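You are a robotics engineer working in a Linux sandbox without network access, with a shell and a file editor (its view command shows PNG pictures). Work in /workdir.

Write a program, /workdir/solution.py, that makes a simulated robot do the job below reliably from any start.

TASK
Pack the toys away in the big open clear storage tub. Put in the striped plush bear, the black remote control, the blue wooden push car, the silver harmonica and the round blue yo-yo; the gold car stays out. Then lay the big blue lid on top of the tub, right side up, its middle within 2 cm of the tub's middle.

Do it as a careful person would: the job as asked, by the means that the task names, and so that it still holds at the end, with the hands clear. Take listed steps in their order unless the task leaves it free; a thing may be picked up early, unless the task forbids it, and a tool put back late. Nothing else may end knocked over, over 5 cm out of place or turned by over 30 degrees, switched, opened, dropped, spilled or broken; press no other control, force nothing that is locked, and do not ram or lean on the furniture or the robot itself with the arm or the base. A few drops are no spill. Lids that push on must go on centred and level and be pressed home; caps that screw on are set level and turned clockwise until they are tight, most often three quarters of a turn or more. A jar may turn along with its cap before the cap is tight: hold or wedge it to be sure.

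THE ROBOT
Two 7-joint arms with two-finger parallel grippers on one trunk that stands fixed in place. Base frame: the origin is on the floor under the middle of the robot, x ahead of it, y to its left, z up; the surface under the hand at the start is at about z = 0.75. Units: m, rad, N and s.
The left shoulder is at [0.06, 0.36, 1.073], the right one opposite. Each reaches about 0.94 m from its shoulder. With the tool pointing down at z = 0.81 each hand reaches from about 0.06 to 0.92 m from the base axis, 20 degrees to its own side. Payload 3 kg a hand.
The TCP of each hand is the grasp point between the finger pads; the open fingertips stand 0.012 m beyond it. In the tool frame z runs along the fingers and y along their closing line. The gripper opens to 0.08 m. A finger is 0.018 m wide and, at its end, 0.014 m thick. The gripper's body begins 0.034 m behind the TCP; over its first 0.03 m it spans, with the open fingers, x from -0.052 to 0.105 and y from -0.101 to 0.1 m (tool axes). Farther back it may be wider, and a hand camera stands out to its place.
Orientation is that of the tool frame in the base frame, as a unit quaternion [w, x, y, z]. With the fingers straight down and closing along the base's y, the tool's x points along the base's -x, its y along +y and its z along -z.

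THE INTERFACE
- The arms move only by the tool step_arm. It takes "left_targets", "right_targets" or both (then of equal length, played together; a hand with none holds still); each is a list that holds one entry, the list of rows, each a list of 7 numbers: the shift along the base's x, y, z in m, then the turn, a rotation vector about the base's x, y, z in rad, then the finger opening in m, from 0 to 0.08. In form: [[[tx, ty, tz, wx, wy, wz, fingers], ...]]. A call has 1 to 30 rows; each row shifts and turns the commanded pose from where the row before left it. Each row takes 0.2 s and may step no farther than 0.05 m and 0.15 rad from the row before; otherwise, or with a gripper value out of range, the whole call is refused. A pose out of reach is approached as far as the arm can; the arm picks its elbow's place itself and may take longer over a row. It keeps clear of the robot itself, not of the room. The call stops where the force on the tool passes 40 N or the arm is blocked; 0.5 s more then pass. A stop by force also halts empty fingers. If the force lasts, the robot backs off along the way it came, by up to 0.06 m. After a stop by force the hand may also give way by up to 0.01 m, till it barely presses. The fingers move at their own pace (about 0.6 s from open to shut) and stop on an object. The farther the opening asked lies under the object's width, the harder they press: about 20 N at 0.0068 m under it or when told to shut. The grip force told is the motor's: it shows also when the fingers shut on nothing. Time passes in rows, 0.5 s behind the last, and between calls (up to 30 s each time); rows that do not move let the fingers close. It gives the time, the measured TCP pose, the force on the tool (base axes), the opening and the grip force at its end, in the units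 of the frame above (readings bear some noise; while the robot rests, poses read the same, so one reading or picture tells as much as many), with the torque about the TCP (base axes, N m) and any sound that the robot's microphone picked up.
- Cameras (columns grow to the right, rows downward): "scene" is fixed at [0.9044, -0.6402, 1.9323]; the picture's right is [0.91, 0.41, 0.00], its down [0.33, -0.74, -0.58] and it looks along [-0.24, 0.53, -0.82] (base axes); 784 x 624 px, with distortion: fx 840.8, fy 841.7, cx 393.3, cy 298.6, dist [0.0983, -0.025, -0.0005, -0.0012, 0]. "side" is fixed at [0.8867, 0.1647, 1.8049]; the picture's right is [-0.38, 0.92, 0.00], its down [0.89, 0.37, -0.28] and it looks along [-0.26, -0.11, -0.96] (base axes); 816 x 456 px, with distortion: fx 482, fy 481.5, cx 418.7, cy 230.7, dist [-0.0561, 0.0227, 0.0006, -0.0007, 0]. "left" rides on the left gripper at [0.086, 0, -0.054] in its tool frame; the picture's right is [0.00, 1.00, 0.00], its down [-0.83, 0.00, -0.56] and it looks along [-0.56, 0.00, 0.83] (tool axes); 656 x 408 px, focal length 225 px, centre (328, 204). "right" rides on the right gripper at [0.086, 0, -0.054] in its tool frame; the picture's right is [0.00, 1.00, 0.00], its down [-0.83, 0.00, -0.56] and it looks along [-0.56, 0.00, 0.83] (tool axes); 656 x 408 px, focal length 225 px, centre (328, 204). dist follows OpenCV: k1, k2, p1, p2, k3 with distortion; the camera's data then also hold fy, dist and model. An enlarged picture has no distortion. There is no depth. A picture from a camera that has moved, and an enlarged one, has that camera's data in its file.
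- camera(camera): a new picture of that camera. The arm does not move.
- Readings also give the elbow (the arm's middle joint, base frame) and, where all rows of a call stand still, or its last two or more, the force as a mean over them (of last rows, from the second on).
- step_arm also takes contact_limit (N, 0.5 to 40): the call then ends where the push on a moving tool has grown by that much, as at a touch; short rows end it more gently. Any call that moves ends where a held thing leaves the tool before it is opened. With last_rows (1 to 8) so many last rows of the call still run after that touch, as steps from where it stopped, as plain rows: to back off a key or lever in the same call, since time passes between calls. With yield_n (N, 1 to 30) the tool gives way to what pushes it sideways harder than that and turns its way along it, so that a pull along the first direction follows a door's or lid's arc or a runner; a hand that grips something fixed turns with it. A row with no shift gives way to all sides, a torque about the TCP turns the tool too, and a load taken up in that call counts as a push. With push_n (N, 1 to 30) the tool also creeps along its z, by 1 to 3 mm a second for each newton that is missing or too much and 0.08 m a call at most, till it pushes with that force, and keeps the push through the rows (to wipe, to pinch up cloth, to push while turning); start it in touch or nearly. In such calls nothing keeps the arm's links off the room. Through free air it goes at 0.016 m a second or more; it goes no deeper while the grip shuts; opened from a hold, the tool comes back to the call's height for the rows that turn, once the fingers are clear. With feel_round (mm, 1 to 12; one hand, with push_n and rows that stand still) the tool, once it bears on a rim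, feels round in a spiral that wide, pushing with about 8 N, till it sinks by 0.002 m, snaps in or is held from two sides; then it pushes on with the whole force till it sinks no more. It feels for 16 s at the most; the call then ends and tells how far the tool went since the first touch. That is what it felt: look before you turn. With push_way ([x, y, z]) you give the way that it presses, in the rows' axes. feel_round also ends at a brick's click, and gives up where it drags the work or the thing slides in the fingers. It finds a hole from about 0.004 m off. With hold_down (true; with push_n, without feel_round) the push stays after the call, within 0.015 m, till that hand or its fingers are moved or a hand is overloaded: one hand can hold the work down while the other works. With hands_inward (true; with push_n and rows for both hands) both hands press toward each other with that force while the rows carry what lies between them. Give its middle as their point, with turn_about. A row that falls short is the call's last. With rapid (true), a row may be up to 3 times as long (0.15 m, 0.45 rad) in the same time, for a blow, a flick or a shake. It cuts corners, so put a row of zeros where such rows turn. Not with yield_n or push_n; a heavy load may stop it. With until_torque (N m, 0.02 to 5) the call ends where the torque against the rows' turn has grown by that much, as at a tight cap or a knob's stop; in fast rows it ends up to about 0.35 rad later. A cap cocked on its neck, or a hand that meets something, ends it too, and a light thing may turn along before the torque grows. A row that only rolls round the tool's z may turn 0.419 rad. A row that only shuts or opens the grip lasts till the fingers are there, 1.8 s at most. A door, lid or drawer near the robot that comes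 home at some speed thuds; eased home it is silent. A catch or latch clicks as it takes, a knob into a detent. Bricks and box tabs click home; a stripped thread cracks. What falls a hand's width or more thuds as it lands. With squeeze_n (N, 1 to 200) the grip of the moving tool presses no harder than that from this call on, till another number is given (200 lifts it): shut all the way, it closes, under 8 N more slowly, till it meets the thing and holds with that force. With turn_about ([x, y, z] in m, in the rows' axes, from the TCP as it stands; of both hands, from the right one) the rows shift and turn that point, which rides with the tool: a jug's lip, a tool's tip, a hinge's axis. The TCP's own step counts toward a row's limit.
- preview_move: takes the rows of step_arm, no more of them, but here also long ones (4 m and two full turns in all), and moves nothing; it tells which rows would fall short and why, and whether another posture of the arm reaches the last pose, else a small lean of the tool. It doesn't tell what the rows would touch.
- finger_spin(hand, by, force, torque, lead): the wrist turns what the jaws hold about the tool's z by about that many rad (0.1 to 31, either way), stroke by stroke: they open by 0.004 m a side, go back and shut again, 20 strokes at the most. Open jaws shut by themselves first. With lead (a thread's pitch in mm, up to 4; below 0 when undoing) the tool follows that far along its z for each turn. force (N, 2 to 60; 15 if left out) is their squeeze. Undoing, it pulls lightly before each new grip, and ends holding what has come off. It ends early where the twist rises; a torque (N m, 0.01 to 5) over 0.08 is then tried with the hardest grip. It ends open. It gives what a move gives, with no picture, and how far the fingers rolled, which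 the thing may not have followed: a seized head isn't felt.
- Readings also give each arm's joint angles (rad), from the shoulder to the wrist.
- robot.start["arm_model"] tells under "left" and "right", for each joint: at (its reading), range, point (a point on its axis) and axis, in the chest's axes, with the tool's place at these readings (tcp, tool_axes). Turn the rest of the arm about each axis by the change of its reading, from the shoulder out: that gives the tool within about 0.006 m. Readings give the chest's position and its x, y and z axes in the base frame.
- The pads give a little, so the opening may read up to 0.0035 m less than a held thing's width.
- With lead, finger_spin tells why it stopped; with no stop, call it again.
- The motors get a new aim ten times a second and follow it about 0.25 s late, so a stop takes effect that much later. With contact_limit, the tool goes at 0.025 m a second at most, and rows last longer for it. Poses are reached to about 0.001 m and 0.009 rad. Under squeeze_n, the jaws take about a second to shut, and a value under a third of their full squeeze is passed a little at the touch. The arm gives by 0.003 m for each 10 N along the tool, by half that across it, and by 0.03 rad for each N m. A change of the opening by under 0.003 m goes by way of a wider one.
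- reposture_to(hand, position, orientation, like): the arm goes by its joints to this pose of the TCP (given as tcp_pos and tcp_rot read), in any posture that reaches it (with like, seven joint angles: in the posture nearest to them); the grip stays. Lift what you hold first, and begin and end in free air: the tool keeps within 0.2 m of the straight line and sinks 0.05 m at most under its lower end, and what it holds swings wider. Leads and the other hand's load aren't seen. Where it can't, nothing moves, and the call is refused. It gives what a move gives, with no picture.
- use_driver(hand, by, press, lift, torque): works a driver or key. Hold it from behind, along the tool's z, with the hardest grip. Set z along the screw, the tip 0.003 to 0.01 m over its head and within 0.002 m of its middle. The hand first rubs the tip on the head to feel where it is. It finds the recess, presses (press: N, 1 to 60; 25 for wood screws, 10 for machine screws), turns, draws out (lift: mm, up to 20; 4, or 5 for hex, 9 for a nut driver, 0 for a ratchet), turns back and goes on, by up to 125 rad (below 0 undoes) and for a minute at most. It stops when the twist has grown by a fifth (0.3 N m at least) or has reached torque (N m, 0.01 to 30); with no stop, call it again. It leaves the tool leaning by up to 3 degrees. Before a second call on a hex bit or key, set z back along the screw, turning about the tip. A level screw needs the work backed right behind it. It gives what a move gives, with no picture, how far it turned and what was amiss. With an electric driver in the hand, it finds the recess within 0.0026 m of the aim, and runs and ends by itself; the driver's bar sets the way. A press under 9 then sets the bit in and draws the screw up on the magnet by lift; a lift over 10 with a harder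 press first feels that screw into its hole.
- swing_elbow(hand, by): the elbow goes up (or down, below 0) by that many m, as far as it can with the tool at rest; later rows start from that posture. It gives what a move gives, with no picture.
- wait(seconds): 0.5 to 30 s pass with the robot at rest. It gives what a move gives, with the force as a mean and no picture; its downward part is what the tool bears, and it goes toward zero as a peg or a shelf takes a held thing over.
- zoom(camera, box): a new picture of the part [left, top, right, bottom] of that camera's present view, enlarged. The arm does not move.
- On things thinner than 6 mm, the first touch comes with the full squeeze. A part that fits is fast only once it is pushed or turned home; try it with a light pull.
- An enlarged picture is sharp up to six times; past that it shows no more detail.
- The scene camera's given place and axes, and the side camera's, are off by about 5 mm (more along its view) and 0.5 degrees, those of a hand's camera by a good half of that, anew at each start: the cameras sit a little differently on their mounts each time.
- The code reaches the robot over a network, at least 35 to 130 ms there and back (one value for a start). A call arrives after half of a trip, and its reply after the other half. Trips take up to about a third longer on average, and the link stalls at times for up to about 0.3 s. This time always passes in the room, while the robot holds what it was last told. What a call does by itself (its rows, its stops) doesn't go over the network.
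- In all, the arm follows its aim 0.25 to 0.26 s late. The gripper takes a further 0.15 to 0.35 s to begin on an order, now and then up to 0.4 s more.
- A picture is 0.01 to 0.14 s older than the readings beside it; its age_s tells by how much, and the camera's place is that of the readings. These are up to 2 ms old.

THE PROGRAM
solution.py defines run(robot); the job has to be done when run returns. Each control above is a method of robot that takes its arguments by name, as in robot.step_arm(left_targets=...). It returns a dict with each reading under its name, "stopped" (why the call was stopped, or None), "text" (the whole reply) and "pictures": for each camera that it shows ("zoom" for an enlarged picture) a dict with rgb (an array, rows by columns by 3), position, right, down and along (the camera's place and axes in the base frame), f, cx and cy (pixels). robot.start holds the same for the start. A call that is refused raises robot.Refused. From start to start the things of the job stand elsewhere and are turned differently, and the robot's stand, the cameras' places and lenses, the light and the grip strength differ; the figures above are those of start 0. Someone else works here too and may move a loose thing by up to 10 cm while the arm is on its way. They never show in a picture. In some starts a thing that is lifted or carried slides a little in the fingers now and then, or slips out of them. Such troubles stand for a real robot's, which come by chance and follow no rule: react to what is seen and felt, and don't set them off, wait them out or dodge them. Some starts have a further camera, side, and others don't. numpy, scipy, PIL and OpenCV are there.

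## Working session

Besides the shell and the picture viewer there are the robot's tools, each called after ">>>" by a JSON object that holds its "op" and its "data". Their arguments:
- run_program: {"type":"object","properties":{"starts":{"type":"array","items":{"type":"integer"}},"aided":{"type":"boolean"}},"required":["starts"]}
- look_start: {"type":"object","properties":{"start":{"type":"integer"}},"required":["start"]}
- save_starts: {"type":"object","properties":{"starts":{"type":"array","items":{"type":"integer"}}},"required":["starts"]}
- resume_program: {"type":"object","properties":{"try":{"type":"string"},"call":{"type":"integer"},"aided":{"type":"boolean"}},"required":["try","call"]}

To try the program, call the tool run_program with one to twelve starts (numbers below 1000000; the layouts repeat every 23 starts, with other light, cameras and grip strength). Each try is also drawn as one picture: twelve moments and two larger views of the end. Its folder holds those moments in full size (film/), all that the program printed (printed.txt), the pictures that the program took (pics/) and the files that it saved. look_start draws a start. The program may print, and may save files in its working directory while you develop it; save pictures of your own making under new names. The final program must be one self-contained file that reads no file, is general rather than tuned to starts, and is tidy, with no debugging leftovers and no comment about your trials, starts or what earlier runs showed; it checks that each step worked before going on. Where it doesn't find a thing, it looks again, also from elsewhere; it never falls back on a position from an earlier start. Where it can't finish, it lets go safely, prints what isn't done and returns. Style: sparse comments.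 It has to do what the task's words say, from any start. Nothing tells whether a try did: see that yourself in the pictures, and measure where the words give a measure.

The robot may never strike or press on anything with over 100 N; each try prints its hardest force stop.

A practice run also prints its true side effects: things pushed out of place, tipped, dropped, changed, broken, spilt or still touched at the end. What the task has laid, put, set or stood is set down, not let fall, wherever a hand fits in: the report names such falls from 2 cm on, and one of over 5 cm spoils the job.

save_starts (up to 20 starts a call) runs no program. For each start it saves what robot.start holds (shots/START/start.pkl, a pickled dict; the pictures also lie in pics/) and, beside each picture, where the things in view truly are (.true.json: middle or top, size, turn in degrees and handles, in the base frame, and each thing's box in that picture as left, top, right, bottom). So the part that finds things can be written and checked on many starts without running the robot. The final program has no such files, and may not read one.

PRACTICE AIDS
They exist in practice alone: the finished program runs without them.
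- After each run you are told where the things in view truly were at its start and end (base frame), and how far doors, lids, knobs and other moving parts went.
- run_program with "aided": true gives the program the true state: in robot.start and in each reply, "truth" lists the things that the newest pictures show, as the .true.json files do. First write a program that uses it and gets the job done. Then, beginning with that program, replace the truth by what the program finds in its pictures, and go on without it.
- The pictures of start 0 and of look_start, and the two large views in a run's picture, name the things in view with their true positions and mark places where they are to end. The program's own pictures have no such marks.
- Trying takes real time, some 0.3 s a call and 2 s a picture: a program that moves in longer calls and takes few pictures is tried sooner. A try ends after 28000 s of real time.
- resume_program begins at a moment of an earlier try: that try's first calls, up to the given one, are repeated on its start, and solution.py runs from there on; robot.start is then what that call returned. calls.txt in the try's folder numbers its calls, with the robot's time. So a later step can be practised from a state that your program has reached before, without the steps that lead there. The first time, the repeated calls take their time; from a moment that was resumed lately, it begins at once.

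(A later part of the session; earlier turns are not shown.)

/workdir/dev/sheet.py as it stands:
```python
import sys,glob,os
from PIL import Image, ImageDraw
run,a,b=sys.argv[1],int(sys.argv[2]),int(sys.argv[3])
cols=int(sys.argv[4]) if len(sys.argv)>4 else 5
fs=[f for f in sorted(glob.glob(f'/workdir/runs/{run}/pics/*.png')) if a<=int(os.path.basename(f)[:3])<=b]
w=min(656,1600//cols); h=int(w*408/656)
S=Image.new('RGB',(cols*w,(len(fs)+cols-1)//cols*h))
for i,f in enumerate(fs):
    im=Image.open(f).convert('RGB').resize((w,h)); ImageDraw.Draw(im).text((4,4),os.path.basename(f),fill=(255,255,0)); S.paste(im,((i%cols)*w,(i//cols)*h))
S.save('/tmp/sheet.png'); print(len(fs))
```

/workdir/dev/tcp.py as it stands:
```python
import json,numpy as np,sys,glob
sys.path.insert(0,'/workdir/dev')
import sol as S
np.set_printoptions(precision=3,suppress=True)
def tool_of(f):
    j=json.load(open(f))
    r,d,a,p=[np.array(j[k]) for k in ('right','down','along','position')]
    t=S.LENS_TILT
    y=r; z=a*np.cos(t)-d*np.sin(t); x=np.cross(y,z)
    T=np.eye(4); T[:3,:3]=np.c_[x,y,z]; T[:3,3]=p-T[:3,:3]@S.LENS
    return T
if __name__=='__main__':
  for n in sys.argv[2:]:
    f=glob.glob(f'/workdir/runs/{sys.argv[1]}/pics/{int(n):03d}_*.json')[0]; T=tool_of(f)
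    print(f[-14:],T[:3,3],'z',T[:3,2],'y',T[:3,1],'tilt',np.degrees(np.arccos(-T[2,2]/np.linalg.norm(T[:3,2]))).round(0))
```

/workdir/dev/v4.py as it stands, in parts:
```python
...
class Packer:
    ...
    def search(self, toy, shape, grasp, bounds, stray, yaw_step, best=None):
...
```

View /workdir/runs/057_start348/film.png

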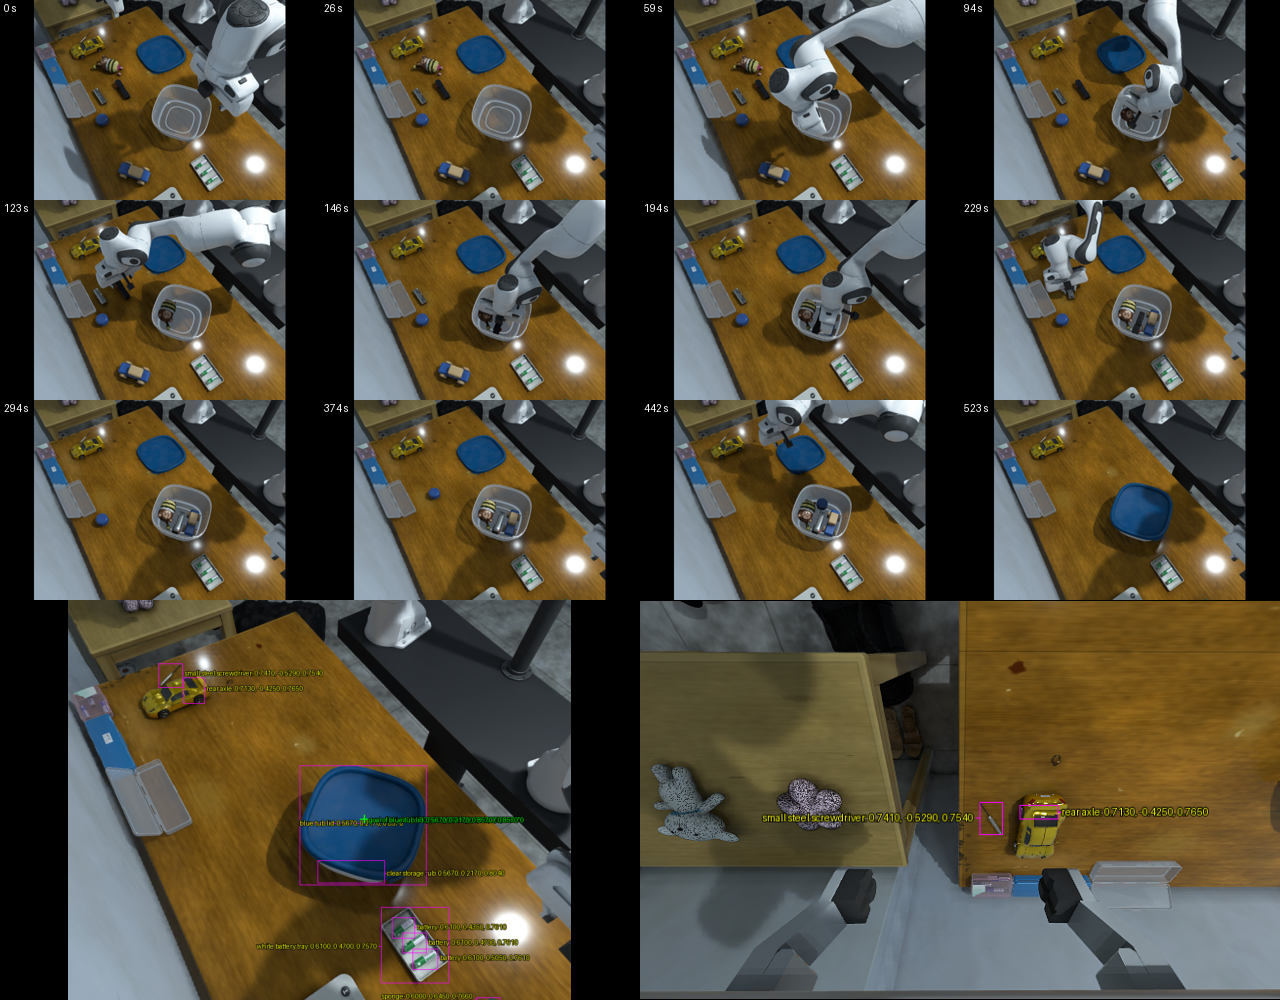

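```bash
cd /workdir && python3 dev/sheet.py 057_start348 204 239 4; python3 dev/tcp.py 057_start348 208 211 223 225 236 239
```

```text
10
/208_left.json [ 0.541 -0.185  0.864] z [ 0.003  0.002 -1.   ] y [1.    0.    0.003] tilt 0.0
/211_left.json [ 0.543 -0.185  0.766] z [ 0.002  0.001 -1.   ] y [ 1.    -0.009  0.002] tilt 0.0
223_right.json [ 0.495 -0.214  0.971] z [-0.396 -0.188 -0.899] y [-0.443  0.896  0.008] tilt 26.0
225_right.json [ 0.443 -0.107  0.972] z [-0.396 -0.187 -0.899] y [-0.443  0.896  0.008] tilt 26.0
236_right.json [ 0.423 -0.306  0.864] z [-0.     0.004 -1.   ] y [-0.008  1.     0.004] tilt 0.0
239_right.json [ 0.42  -0.307  0.766] z [ 0.006 -0.001 -1.   ] y [-0.     1.    -0.001] tilt 0.0
```

View /tmp/sheet.png

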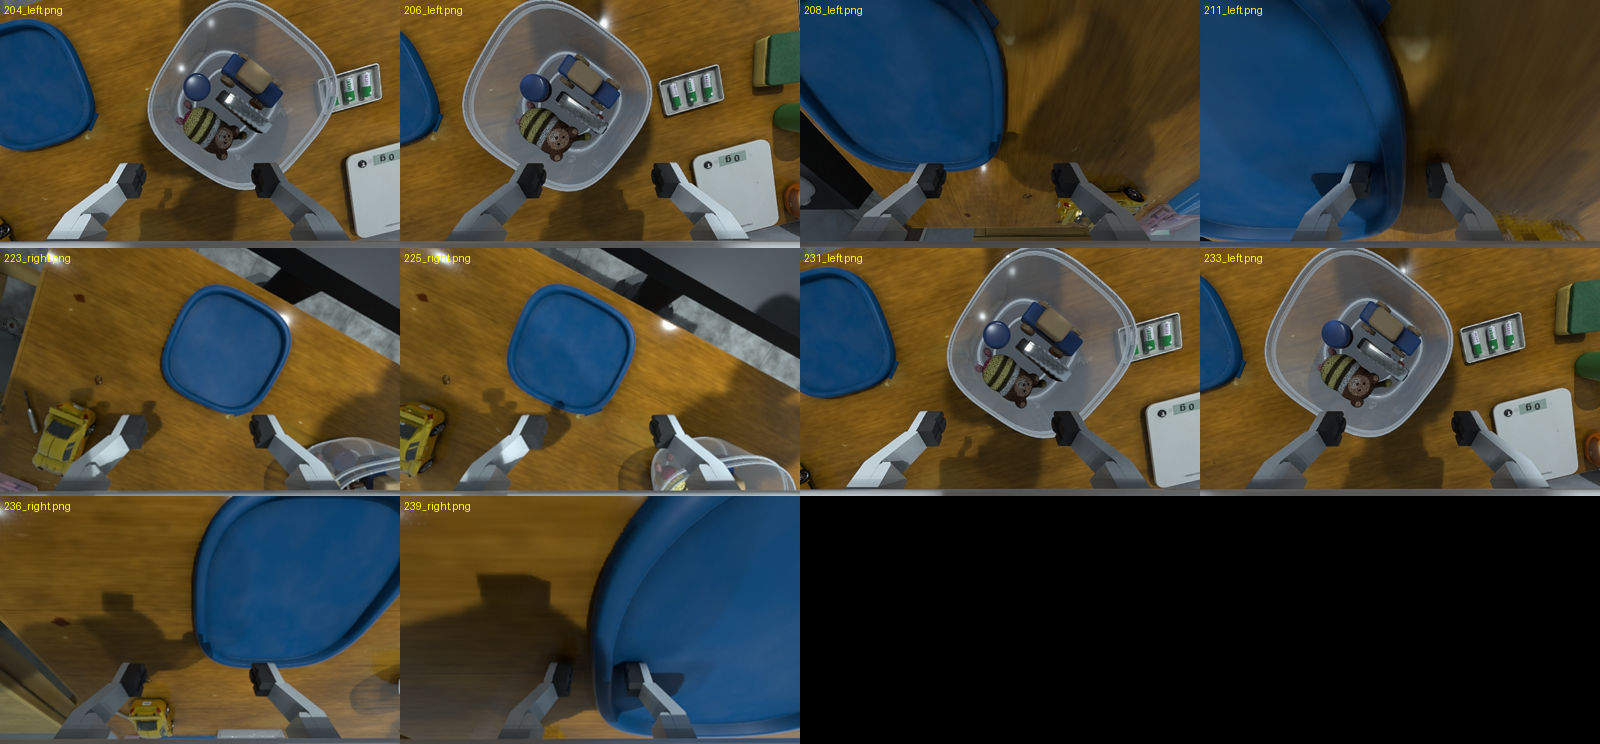

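```bash
cd /workdir && cat > solution.py <<'E'
def run(robot):
    s = robot.start
    print({k: s[k] for k in s if k.startswith('left') or k == 'stopped'})
    r = robot.step_arm(left_targets=[[[0,0,0,0,0,0,0.0]]], squeeze_n=200)
    print(r['text'][:900])
    r = robot.wait(seconds=0.5); print(r['text'][:500])
    robot.camera(camera='left')
E
```

```text
(no output)
```

>>> {"op": "resume_program", "data": {"try": "057_start348", "call": 176}}

```text
start 348: the program ran to its end; ended at 435 s after 3 calls; force stops 1, the hardest at 40 N; side effects: none; picture: runs/058_start348/film.png
truly, at the start (base frame, m): striped plush bear middle [0.715, -0.239, 0.78]; clear storage tub middle [0.567, 0.218, 0.804], turned -142.0 degrees; blue wooden push car middle [0.864, 0.319, 0.785], turned -51.0 degrees; black remote control middle [0.725, -0.071, 0.765], turned 92.0 degrees; yo-yo middle [0.88, 0.033, 0.768], turned 162.0 degrees; harmonica middle [0.837, -0.095, 0.76], turned -87.0 degrees; blue tub lid middle [0.42, -0.184, 0.757], turned -90.0 degrees; orange forward key middle [0.742, -0.104, 0.767], slid to -0.0 (shut 0.0, open 0.002); battery middle [0.61, 0.435, 0.761], turned 3.0 degrees; black reverse key middle [0.739, -0.073, 0.766], slid to -0.0 (shut 0.0, open 0.002); battery middle [0.61, 0.47, 0.761], turned 0.0 degrees; white battery tray middle [0.61, 0.47, 0.757], turned -90.0 degrees; left car door middle [0.77, -0.391, 0.779], turned to 0.0 degrees (shut 0.0, open 60.0); battery middle [0.61, 0.505, 0.761], turned -3.0 degrees; rear axle middle [0.713, -0.425, 0.765], turned to -0.0 degrees (shut 0.0, open 360.0); gold toy car middle [0.765, -0.424, 0.781], turned -89.0 degrees
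truly, at the end (base frame, m): striped plush bear middle [0.608, 0.163, 0.785]; clear storage tub middle [0.567, 0.218, 0.804], turned -142.0 degrees; blue wooden push car middle [0.539, 0.269, 0.789], turned 37.0 degrees; black remote control middle [0.592, 0.237, 0.769], turned -144.0 degrees; yo-yo middle [0.519, 0.163, 0.772], turned -160.0 degrees; harmonica middle [0.593, 0.243, 0.795], turned -142.0 degrees; blue tub lid middle [0.423, -0.184, 0.757], turned -90.0 degrees; rear axle middle [0.713, -0.425, 0.765], turned to -0.0 degrees (shut 0.0, open 360.0); left car door middle [0.77, -0.391, 0.779], turned to 0.0 degrees (shut 0.0, open 60.0); gold toy car middle [0.765, -0.424, 0.781], turned -89.0 degrees; left front wheel middle [0.817, -0.387, 0.765], turned to 0.0 degrees (shut 0.0, open 360.0); right car door middle [0.771, -0.458, 0.779], turned to 0.0 degrees (shut 0.0, open 60.0); clear pencil case middle [0.917, -0.136, 0.76], turned -90.0 degrees; right front wheel middle [0.819, -0.46, 0.765], turned to 0.0 degrees (shut 0.0, open 360.0); small steel screwdriver middle [0.741, -0.529, 0.754], turned -149.0 degrees; rear push car wheels middle [0.509, 0.246, 0.77], turned to -1.1 degrees (shut 0.0, open 360.0)
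truly, parts that move: orange forward key slides from 0 (shut) to 2 (open) mm: -0 at the start, -0 to -0 on the way, -0 at the end; black reverse key slides from 0 (shut) to 2 (open) mm: -0 at the start, -0 to -0 on the way, -0 at the end; left car door turns from 0 (shut) to 60 (open) degrees: 0 at the start, 0 to 0 on the way, 0 at the end; rear axle turns from 0 (shut) to 360 (open) degrees: -0 at the start, -0 to -0 on the way, -0 at the end; right car door turns from 0 (shut) to 60 (open) degrees: 0 at the start, 0 to 0 on the way, 0 at the end; rear push car wheels turns from 0 (shut) to 360 (open) degrees: 0 at the start, -5.8 to 0 on the way, -1.1 at the end; front push car wheels turns from 0 (shut) to 360 (open) degrees: 0 at the start, -2.9 to 1 on the way, 1 at the end; left front wheel turns from 0 (shut) to 360 (open) degrees: 0 at the start, 0 to 0 on the way, 0 at the end
{'stopped': None, 'left_tcp_pos': [0.5431, -0.1857, 0.7663], 'left_tcp_rot': [0.0, 0.711, 0.703, 0.001], 'left_contact_force': [0.7, -0.1, 2.6], 'left_moment': [-0.03, 0.09, 0.0], 'left_width': 0.0404, 'left_gripper_force': 0.1, 'left_joint angles': [0.513, 1.044, 0.447, 1.347, -0.515, 0.866, -0.48], 'left_elbow': [0.3133, 0.1747, 1.1681]}
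clock: 433.9
left_tcp_pos: [0.5418, -0.1852, 0.7663]
left_tcp_rot: [-0.002, 0.711, 0.703, -0.001]
left_contact_force: [-0.1, 0.9, 0.1]
left_mean force: [0.43, -0.35, 3.6]
left_moment: [0.01, 0.0, 0.01]
left_width: 0.0233
left_gripper_force: 0.1
left_joint angles: [0.511, 1.044, 0.449, 1.349, -0.513, 0.869, -0.482]
left_elbow: [0.3134, 0.1758, 1.164]
right_tcp_pos: [0.5214, -0.601, 1.0799]
right_tcp_rot: [0.0, -0.003, 1.0, 0.003]
right_contact_force: [0.4, 0.8, -0.6]
right_mean force: [-0.04, 0.31, 0.04]
right_moment: [-0.01, 0.03, 0.0]
right_width: 0.08
right_gripper_force: 0.0
right_joint angles: [-0.236, -0.087, -0.241, 2.145, -0.017, 1.084, -0.473]
right_elbow: [0.1053, -0.3905, 1.3946]
left joints allow a turn about the tool's z of: [3.316, -3.142]
chest position: [-0.0001, -0.0, 1.073]
chest axes: [[1.0, 0.0, 0.0], [0.0, 1.0, 0.0], [0.0, 0.0, 1.0]]
stops so far: 1, the hardest at 40
clock: 435.0
left_tcp_pos: [0.5418, -0.1852, 0.7664]
left_tcp_rot: [-0.001, 0.711, 0.703, 0.0]
left_contact_force: [0.2, 0.6, 0.6]
left_mean force: [0.02, 0.04, 0.25]
left_moment: [0.01, 0.01, 0.01]
left_width: 0.0233
left_gripper_force: 0.0
left_joint angles: [0.513, 1.042, 0.449, 1.351, -0.513, 0.866, -0.482]
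left_elbow: [0.3134, 0.1758, 1.164]
right_tcp_pos: [0.5214, -0.601, 1.0798]
right_tcp_rot: [0.0, -0.003, 1.0, 0.003]
right_contact_force: [0.3, 0.0, -0.1]
right_mean force: [0.07, 0.03, -
```

```bash
cd /workdir && cat > solution.py <<'E'
def run(robot):
    def show(tag, r):
        print(tag, r['left_tcp_pos'], 'F', r['left_contact_force'], r.get('left_mean force'), 'w', r['left_width'], 'g', r['left_gripper_force'], (r['stopped'] or '')[:150])
    def row(dz, w, **k): return robot.step_arm(left_targets=[[[0,0,dz,0,0,0,w]]], **k)
    show('up', row(0.002, 0.04))
    for i in range(4):
        show('shut', row(0, 0.0, squeeze_n=200))
        show('wait', robot.wait(seconds=0.5))
        show('open', row(0, 0.04))
        show('down', row(-0.0006, 0.04))
E
```

```text
(no output)
```

>>> {"op": "resume_program", "data": {"try": "057_start348", "call": 176}}

```text
start 348: the program ran to its end; ended at 450 s after 17 calls; force stops 0; side effects: toy tub/cap is still touched; picture: runs/059_start348/film.png
truly, at the start (base frame, m): striped plush bear middle [0.715, -0.239, 0.78]; clear storage tub middle [0.567, 0.218, 0.804], turned -142.0 degrees; blue wooden push car middle [0.864, 0.319, 0.785], turned -51.0 degrees; black remote control middle [0.725, -0.071, 0.765], turned 92.0 degrees; yo-yo middle [0.88, 0.033, 0.768], turned 162.0 degrees; harmonica middle [0.837, -0.095, 0.76], turned -87.0 degrees; blue tub lid middle [0.42, -0.184, 0.757], turned -90.0 degrees; orange forward key middle [0.742, -0.104, 0.767], slid to -0.0 (shut 0.0, open 0.002); battery middle [0.61, 0.435, 0.761], turned 3.0 degrees; black reverse key middle [0.739, -0.073, 0.766], slid to -0.0 (shut 0.0, open 0.002); battery middle [0.61, 0.47, 0.761], turned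 0.0 degrees; white battery tray middle [0.61, 0.47, 0.757], turned -90.0 degrees; left car door middle [0.77, -0.391, 0.779], turned to 0.0 degrees (shut 0.0, open 60.0); battery middle [0.61, 0.505, 0.761], turned -3.0 degrees; rear axle middle [0.713, -0.425, 0.765], turned to -0.0 degrees (shut 0.0, open 360.0); gold toy car middle [0.765, -0.424, 0.781], turned -89.0 degrees
truly, at the end (base frame, m): striped plush bear middle [0.608, 0.163, 0.785]; clear storage tub middle [0.567, 0.218, 0.804], turned -142.0 degrees; blue wooden push car middle [0.539, 0.269, 0.789], turned 37.0 degrees; black remote control middle [0.592, 0.237, 0.769], turned -144.0 degrees; yo-yo middle [0.519, 0.163, 0.772], turned -160.0 degrees; harmonica middle [0.593, 0.243, 0.795], turned -142.0 degrees; blue tub lid middle [0.416, -0.185, 0.757], turned -90.0 degrees; rear axle middle [0.713, -0.425, 0.765], turned to -0.0 degrees (shut 0.0, open 360.0); left car door middle [0.77, -0.391, 0.779], turned to 0.0 degrees (shut 0.0, open 60.0); gold toy car middle [0.765, -0.424, 0.781], turned -89.0 degrees; left front wheel middle [0.817, -0.387, 0.765], turned to 0.0 degrees (shut 0.0, open 360.0); right car door middle [0.771, -0.458, 0.779], turned to 0.0 degrees (shut 0.0, open 60.0); clear pencil case middle [0.917, -0.136, 0.76], turned -90.0 degrees; right front wheel middle [0.819, -0.46, 0.765], turned to 0.0 degrees (shut 0.0, open 360.0); small steel screwdriver middle [0.741, -0.529, 0.754], turned -149.0 degrees; rear push car wheels middle [0.509, 0.246, 0.77], turned to -1.1 degrees (shut 0.0, open 360.0)
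truly, parts that move: orange forward key slides from 0 (shut) to 2 (open) mm: -0 at the start, -0 to -0 on the way, -0 at the end; black reverse key slides from 0 (shut) to 2 (open) mm: -0 at the start, -0 to -0 on the way, -0 at the end; left car door turns from 0 (shut) to 60 (open) degrees: 0 at the start, 0 to 0 on the way, 0 at the end; rear axle turns from 0 (shut) to 360 (open) degrees: -0 at the start, -0 to -0 on the way, -0 at the end; left front wheel turns from 0 (shut) to 360 (open) degrees: 0 at the start, 0 to 0 on the way, 0 at the end; right car door turns from 0 (shut) to 60 (open) degrees: 0 at the start, 0 to 0 on the way, 0 at the end; right front wheel turns from 0 (shut) to 360 (open) degrees: 0 at the start, 0 to 0 on the way, 0 at the end; rear push car wheels turns from 0 (shut) to 360 (open) degrees: -1.1 at the start, -1.1 to -1.1 on the way, -1.1 at the end
up [0.5422, -0.1852, 0.7666] F [-0.5, 0.4, 0.6] None w 0.0407 g 0.3 
shut [0.5421, -0.1853, 0.7665] F [0.3, -0.6, 0.2] [-0.27, -0.45, 0.52] w 0.016 g 42.1 
wait [0.5422, -0.1852, 0.7665] F [-0.1, 0.3, 0.2] [-0.23, -0.01, 0.19] w 0.016 g 41.9 
open [0.5422, -0.1852, 0.7665] F [-0.9, -0.1, 0.3] [0.04, -0.39, -0.16] w 0.0397 g 0.0 
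down [0.5422, -0.1853, 0.7665] F [-0.8, -0.4, 1.8] None w 0.0397 g 0.1 
shut [0.5422, -0.1855, 0.7665] F [-0.1, -0.4, 2.6] [-0.33, -0.27, 2.87] w 0.0157 g 42.2 
wait [0.5422, -0.1855, 0.7665] F [-0.4, 0.5, 3.5] [-0.13, -0.04, 2.77] w 0.0157 g 42.4 
open [0.5426, -0.1854, 0.7664] F [1.3, 0.5, 3.0] [0.52, -0.16, 2.52] w 0.0397 g 0.1 
down [0.5426, -0.1854, 0.7664] F [0.5, -0.5, 2.6] None w 0.0398 g 0.0 
shut [0.5421, -0.1857, 0.7666] F [-1.1, -0.3, 3.7] [-0.81, 0.33, 3.44] w 0.0159 g 41.7 
wait [0.5421, -0.1857, 0.7666] F [-1.7, 0.5, 3.5] [-1.26, 0.6, 3.69] w 0.0159 g 41.9 
open [0.5429, -0.1845, 0.7664] F [0.7, 0.8, 3.0] [0.41, 0.16, 2.7] w 0.0396 g 0.0 
down [0.5429, -0.1845, 0.7664] F [0.4, 1.2, 3.5] None w 0.0396 g 0.0 
shut [0.5425, -0.186, 0.7667] F [-0.2, -0.3, 3.2] [0.32, -0.07, 3.4] w 0.0156 g 42.0 
wait [0.5425, -0.186, 0.7667] F [-0.3, -1.9, 4.7] [-0.1, -0.91, 3.74] w 0.0156 g 42.5 
open [0.5434, -0.1853, 0.7662] F [1.4, 0.7, 4.4] [0.47, -0.93, 4.1] w 0.0395 g 0.0 
down [0.543, -0.1851, 0.7662] F [0.3, -1.0, 4.1] None w 0.0395 g 0.1
```

```bash
cd /workdir && cp dev/v4.py solution.py; sed -n 40,85p runs/057_start351/calls.txt | awk '{printf "%s | ", $0} END{print ""}'; ls runs/057_start351/pics | grep png | head -50 | tr '\n' ' '; ls runs/057_start351/film
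```

```text
40 90.8 s step_arm | 41 90.8 s camera | 42 91.7 s step_arm | 43 98.3 s step_arm | 44 100.2 s step_arm | 45 101.4 s wait | 46 102.8 s step_arm | 47 106.0 s step_arm | 48 110.1 s step_arm | 49 110.2 s camera | 50 112.6 s step_arm | 51 112.7 s camera | 52 117.0 s step_arm | 53 117.8 s step_arm | 54 119.4 s reposture_to | 55 125.1 s step_arm | 56 125.2 s camera | 57 126.8 s step_arm | 58 131.6 s step_arm | 59 131.8 s camera | 60 132.7 s step_arm | 61 136.0 s step_arm | 62 137.3 s step_arm | 63 137.4 s camera | 64 139.1 s step_arm | 65 143.6 s step_arm | 66 145.3 s step_arm | 67 148.4 s step_arm | 68 149.5 s wait | 69 150.6 s wait | 70 151.9 s step_arm | 71 154.1 s step_arm | 72 158.5 s step_arm | 73 158.6 s camera | 74 160.8 s step_arm | 75 160.9 s camera | 76 166.8 s step_arm | 77 170.8 s step_arm | 78 170.8 s camera | 79 173.0 s step_arm | 80 173.1 s camera | 81 177.1 s step_arm | 82 183.7 s step_arm | 83 186.5 s step_arm | 84 186.6 s camera | 85 193.3 s step_arm | 
000_left.png 000_right.png 000_scene.png 000_side.png 002_left.png 003_right.png 006_left.png 007_right.png 009_left.png 010_right.png 013_left.png 014_right.png 018_left.png 020_left.png 025_right.png 027_right.png 031_left.png 034_left.png 037_left.png 041_left.png 045_left.png 053_left.png 063_left.png 066_left.png 072_right.png 076_right.png 081_right.png 093_right.png 096_right.png 100_left.png 102_left.png 107_right.png 112_left.png 114_left.png 118_right.png 127_right.png 129_right.png 133_left.png 135_left.png 140_right.png 145_left.png 147_left.png 150_right.png 159_right.png 161_right.png 165_left.png 167_left.png 172_right.png 176_left.png 179_left.png 00_0s.png
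01_26s.png
02_76s.png
03_106s.png
04_136s.png
05_196s.png
06_253s.png
07_361s.png
08_451s.png
09_558s.png
10_770s.png
11_824s.png
```

View /workdir/runs/057_start351/film.png

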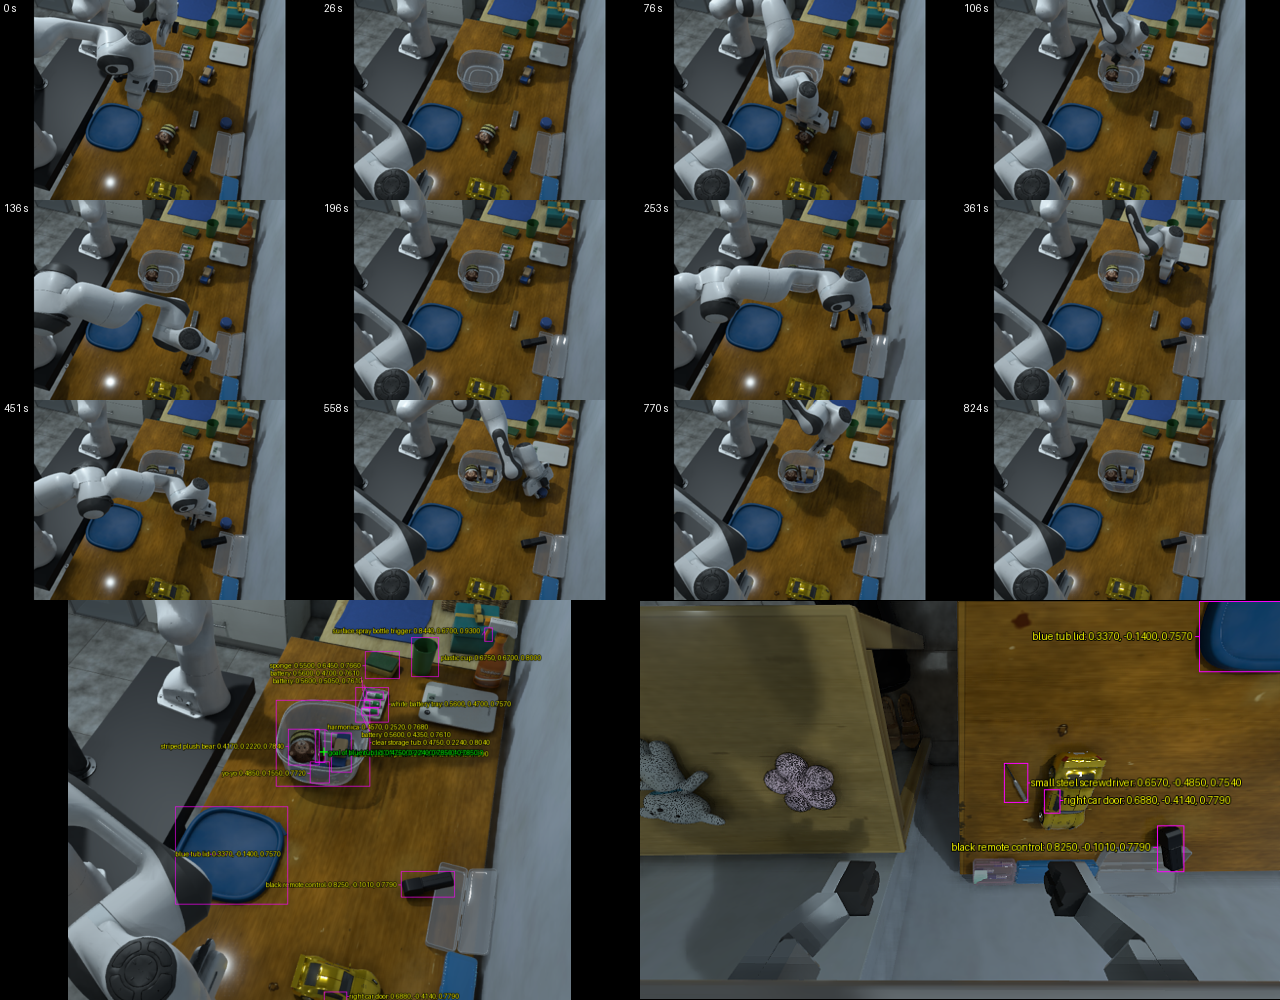

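```bash
cd /workdir && cat > solution.py <<'E'
def run(robot):
    s = robot.start
    print({k: s[k] for k in s if k.startswith('right') or k == 'stopped'})
    r = robot.camera(camera='scene')
    print([t for t in r['truth'] if 'remote' in t['name']])
    robot.camera(camera='right')
E
```

```text
(no output)
```

>>> {"op": "resume_program", "data": {"try": "057_start351", "call": 67, "aided": true}}

```text
start 351: the program ran to its end; ended at 149 s after 2 calls; force stops 0; side effects: remote was dropped, not set down; black remote control was let fall 8 cm into its place; picture: runs/060_start351/film.png
truly, at the start (base frame, m): striped plush bear middle [0.601, -0.128, 0.78]; clear storage tub middle [0.47, 0.224, 0.804], turned -83.0 degrees; blue wooden push car middle [0.718, 0.311, 0.785], turned 81.0 degrees; black remote control middle [0.74, -0.226, 0.765], turned 79.0 degrees; yo-yo middle [0.867, 0.026, 0.768], turned -90.0 degrees; harmonica middle [0.713, 0.006, 0.76], turned 92.0 degrees; blue tub lid middle [0.337, -0.14, 0.757], turned -90.0 degrees; rear push car wheels middle [0.712, 0.273, 0.766], turned to 0.0 degrees (shut 0.0, open 360.0); battery middle [0.56, 0.435, 0.761], turned 3.0 degrees; left car door middle [0.687, -0.347, 0.779], turned to 0.0 degrees (shut 0.0, open 60.0); front push car wheels middle [0.724, 0.349, 0.766], turned to 0.0 degrees (shut 0.0, open 360.0); black reverse key middle [0.754, -0.231, 0.766], slid to -0.0 (shut 0.0, open 0.002); rear axle middle [0.63, -0.382, 0.765], turned to -0.0 degrees (shut 0.0, open 360.0); orange forward key middle [0.75, -0.261, 0.767], slid to -0.0 (shut 0.0, open 0.002); battery middle [0.56, 0.47, 0.761], turned 0.0 degrees; gold toy car middle [0.682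, -0.381, 0.781], turned -89.0 degrees
truly, at the end (base frame, m): striped plush bear middle [0.421, 0.223, 0.784]; clear storage tub middle [0.475, 0.224, 0.804], turned -83.0 degrees; blue wooden push car middle [0.718, 0.311, 0.785], turned 81.0 degrees; black remote control middle [0.826, -0.102, 0.78], turned 23.0 degrees; yo-yo middle [0.867, 0.026, 0.768], turned -90.0 degrees; harmonica middle [0.713, 0.006, 0.76], turned 92.0 degrees; blue tub lid middle [0.337, -0.14, 0.757], turned -90.0 degrees; left car door middle [0.687, -0.347, 0.779], turned to 0.0 degrees (shut 0.0, open 60.0); left front wheel middle [0.734, -0.344, 0.765], turned to 0.0 degrees (shut 0.0, open 360.0); clear pencil case middle [0.876, -0.134, 0.76], turned -91.0 degrees; gold toy car middle [0.682, -0.381, 0.781], turned -89.0 degrees; clear pencil case lid middle [0.945, -0.135, 0.78], turned to 154.2 degrees (shut 0.0, open 110.0); rear axle middle [0.63, -0.382, 0.765], turned to -0.0 degrees (shut 0.0, open 360.0); right car door middle [0.688, -0.414, 0.779], turned to 0.0 degrees (shut 0.0, open 60.0); blue pencil case lid middle [0.924, -0.347, 0.776], turned to -0.0 degrees (shut 0.0, open 110.0); blue pencil case middle [0.924, -0.347, 0.759], turned -90.0 degrees
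truly, parts that move: rear push car wheels turns from 0 (shut) to 360 (open) degrees: 0 at the start, 0 to 0 on the way, 0 at the end; left car door turns from 0 (shut) to 60 (open) degrees: 0 at the start, 0 to 0 on the way, 0 at the end; front push car wheels turns from 0 (shut) to 360 (open) degrees: 0 at the start, 0 to 0 on the way, 0 at the end; black reverse key slides from 0 (shut) to 2 (open) mm: -0 at the start, -0 to -0 on the way, -0 at the end; rear axle turns from 0 (shut) to 360 (open) degrees: -0 at the start, -0 to -0 on the way, -0 at the end; orange forward key slides from 0 (shut) to 2 (open) mm: -0 at the start, -0 to -0 on the way, -0 at the end; right car door turns from 0 (shut) to 60 (open) degrees: 0 at the start, 0 to 0 on the way, 0 at the end; left front wheel turns from 0 (shut) to 360 (open) degrees: 0 at the start, 0 to 0 on the way, 0 at the end
{'stopped': 'stopped in row 13 (right hand): the held thing left the tool; the commanded pose is now the measured one', 'right_tcp_pos': [0.7369, -0.1897, 0.9127], 'right_tcp_rot': [0.16, -0.627, 0.75, 0.133], 'right_contact_force': [-1.3, 0.7, -0.1], 'right_moment': [-0.05, -0.05, -0.03], 'right_width': 0.0003, 'right_gripper_force': 23.1, 'right_joint angles': [-0.15, 0.609, 0.382, 1.73, 0.276, 0.712, -1.438], 'right_elbow': [0.304, -0.3655, 1.2869], "right joints allow a turn about the tool's z of": [3.84, -2.793]}
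[{'name': 'black remote control', 'centre': [0.826, -0.102, 0.78], 'size': [0.118, 0.03, 0.031], 'yaw': 23.0, 'tilt': 85, 'foot_top_z': [0.751, 0.809]}]
```

>>> {"op": "resume_program", "data": {"try": "057_start351", "call": 66, "aided": true}}

```text
start 351: the program ran to its end; ended at 146 s after 2 calls; force stops 0; side effects: remote is still touched; picture: runs/061_start351/film.png
truly, at the start (base frame, m): striped plush bear middle [0.601, -0.128, 0.78]; clear storage tub middle [0.47, 0.224, 0.804], turned -83.0 degrees; blue wooden push car middle [0.718, 0.311, 0.785], turned 81.0 degrees; black remote control middle [0.74, -0.226, 0.765], turned 79.0 degrees; yo-yo middle [0.867, 0.026, 0.768], turned -90.0 degrees; harmonica middle [0.713, 0.006, 0.76], turned 92.0 degrees; blue tub lid middle [0.337, -0.14, 0.757], turned -90.0 degrees; rear push car wheels middle [0.712, 0.273, 0.766], turned to 0.0 degrees (shut 0.0, open 360.0); battery middle [0.56, 0.435, 0.761], turned 3.0 degrees; left car door middle [0.687, -0.347, 0.779], turned to 0.0 degrees (shut 0.0, open 60.0); front push car wheels middle [0.724, 0.349, 0.766], turned to 0.0 degrees (shut 0.0, open 360.0); black reverse key middle [0.754, -0.231, 0.766], slid to -0.0 (shut 0.0, open 0.002); rear axle middle [0.63, -0.382, 0.765], turned to -0.0 degrees (shut 0.0, open 360.0); orange forward key middle [0.75, -0.261, 0.767], slid to -0.0 (shut 0.0, open 0.002); battery middle [0.56, 0.47, 0.761], turned 0.0 degrees; gold toy car middle [0.682, -0.381, 0.781], turned -89.0 degrees
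truly, at the end (base frame, m): striped plush bear middle [0.421, 0.223, 0.784]; clear storage tub middle [0.475, 0.224, 0.804], turned -83.0 degrees; blue wooden push car middle [0.718, 0.311, 0.785], turned 81.0 degrees; black remote control middle [0.739, -0.226, 0.766], turned 80.0 degrees; yo-yo middle [0.867, 0.026, 0.768], turned -90.0 degrees; harmonica middle [0.713, 0.006, 0.76], turned 92.0 degrees; blue tub lid middle [0.337, -0.14, 0.757], turned -90.0 degrees; orange forward key middle [0.749, -0.261, 0.766], slid to -0.0 (shut 0.0, open 0.002); clear pencil case middle [0.867, -0.136, 0.76], turned -90.0 degrees; left front wheel middle [0.734, -0.344, 0.765], turned to 0.0 degrees (shut 0.0, open 360.0); left car door middle [0.687, -0.347, 0.779], turned to 0.0 degrees (shut 0.0, open 60.0); gold toy car middle [0.682, -0.381, 0.781], turned -89.0 degrees; clear pencil case lid middle [0.931, -0.136, 0.791], turned to 134.7 degrees (shut 0.0, open 110.0); rear axle middle [0.63, -0.382, 0.765], turned to -0.0 degrees (shut 0.0, open 360.0); right car door middle [0.688, -0.414, 0.779], turned to 0.0 degrees (shut 0.0, open 60.0); blue pencil case lid middle [0.924, -0.347, 0.776], turned to -0.0 degrees (shut 0.0, open 110.0)
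truly, parts that move: rear push car wheels turns from 0 (shut) to 360 (open) degrees: 0 at the start, 0 to 0 on the way, 0 at the end; left car door turns from 0 (shut) to 60 (open) degrees: 0 at the start, 0 to 0 on the way, 0 at the end; front push car wheels turns from 0 (shut) to 360 (open) degrees: 0 at the start, 0 to 0 on the way, 0 at the end; black reverse key slides from 0 (shut) to 2 (open) mm: -0 at the start, -0 to -0 on the way, -0 at the end; rear axle turns from 0 (shut) to 360 (open) degrees: -0 at the start, -0 to -0 on the way, -0 at the end; orange forward key slides from 0 (shut) to 2 (open) mm: -0 at the start, -0 to -0 on the way, -0 at the end; right car door turns from 0 (shut) to 60 (open) degrees: 0 at the start, 0 to 0 on the way, 0 at the end; left front wheel turns from 0 (shut) to 360 (open) degrees: 0 at the start, 0 to 0 on the way, 0 at the end
{'stopped': None, 'right_tcp_pos': [0.744, -0.2018, 0.7711], 'right_tcp_rot': [0.159, -0.625, 0.753, 0.131], 'right_contact_force': [0.2, -0.1, -0.3], 'right_mean force': [0.23, -0.12, -0.14], 'right_moment': [0.0, -0.02, 0.02], 'right_width': 0.0244, 'right_gripper_force': 29.8, 'right_joint angles': [-0.12, 0.892, 0.34, 1.648, 0.271, 0.532, -1.527], 'right_elbow': [0.357, -0.3695, 1.2111], "right joints allow a turn about the tool's z of": [4.014, -2.793]}
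[{'name': 'black remote control', 'centre': [0.739, -0.226, 0.766], 'size': [0.118, 0.03, 0.031], 'yaw': 80.0, 'tilt': 0, 'foot_top_z': [0.75, 0.781]}]
```

```bash
cd /workdir && cp dev/v4.py solution.py; python3 - <<'E'
import glob,re,numpy as np,collections
D=collections.defaultdict(list)
for f in sorted(glob.glob('runs/0[2-5]*/log.txt')):
    L=open(f).read().split('\n')
    item=None
    for i,l in enumerate(L):
        m=re.search(r'TAKE (.*?) (left|right)',l)
        if m: item=m[1]; take=l
        if 'left the tool' in l and item and item!='lid':
            for k in L[i-1:i+8]:
                m=re.search(r'moved \[(.*)\] tilt (\S+)',k)
                if m and item.split()[-1] in k:
                    d=np.array(m[1].split(),float); D[item].append((round(float(np.hypot(*d[:2])),3),m[2],re.search(r'row (\d+)',l)[1],f[5:-8])); break
for k,v in D.items(): print(k,len(v),sorted(v))
E
```

```text
yo-yo 2 [(0.027, '0', '11', '036_start131'), (0.221, '0', '3', '020_start154')]
```

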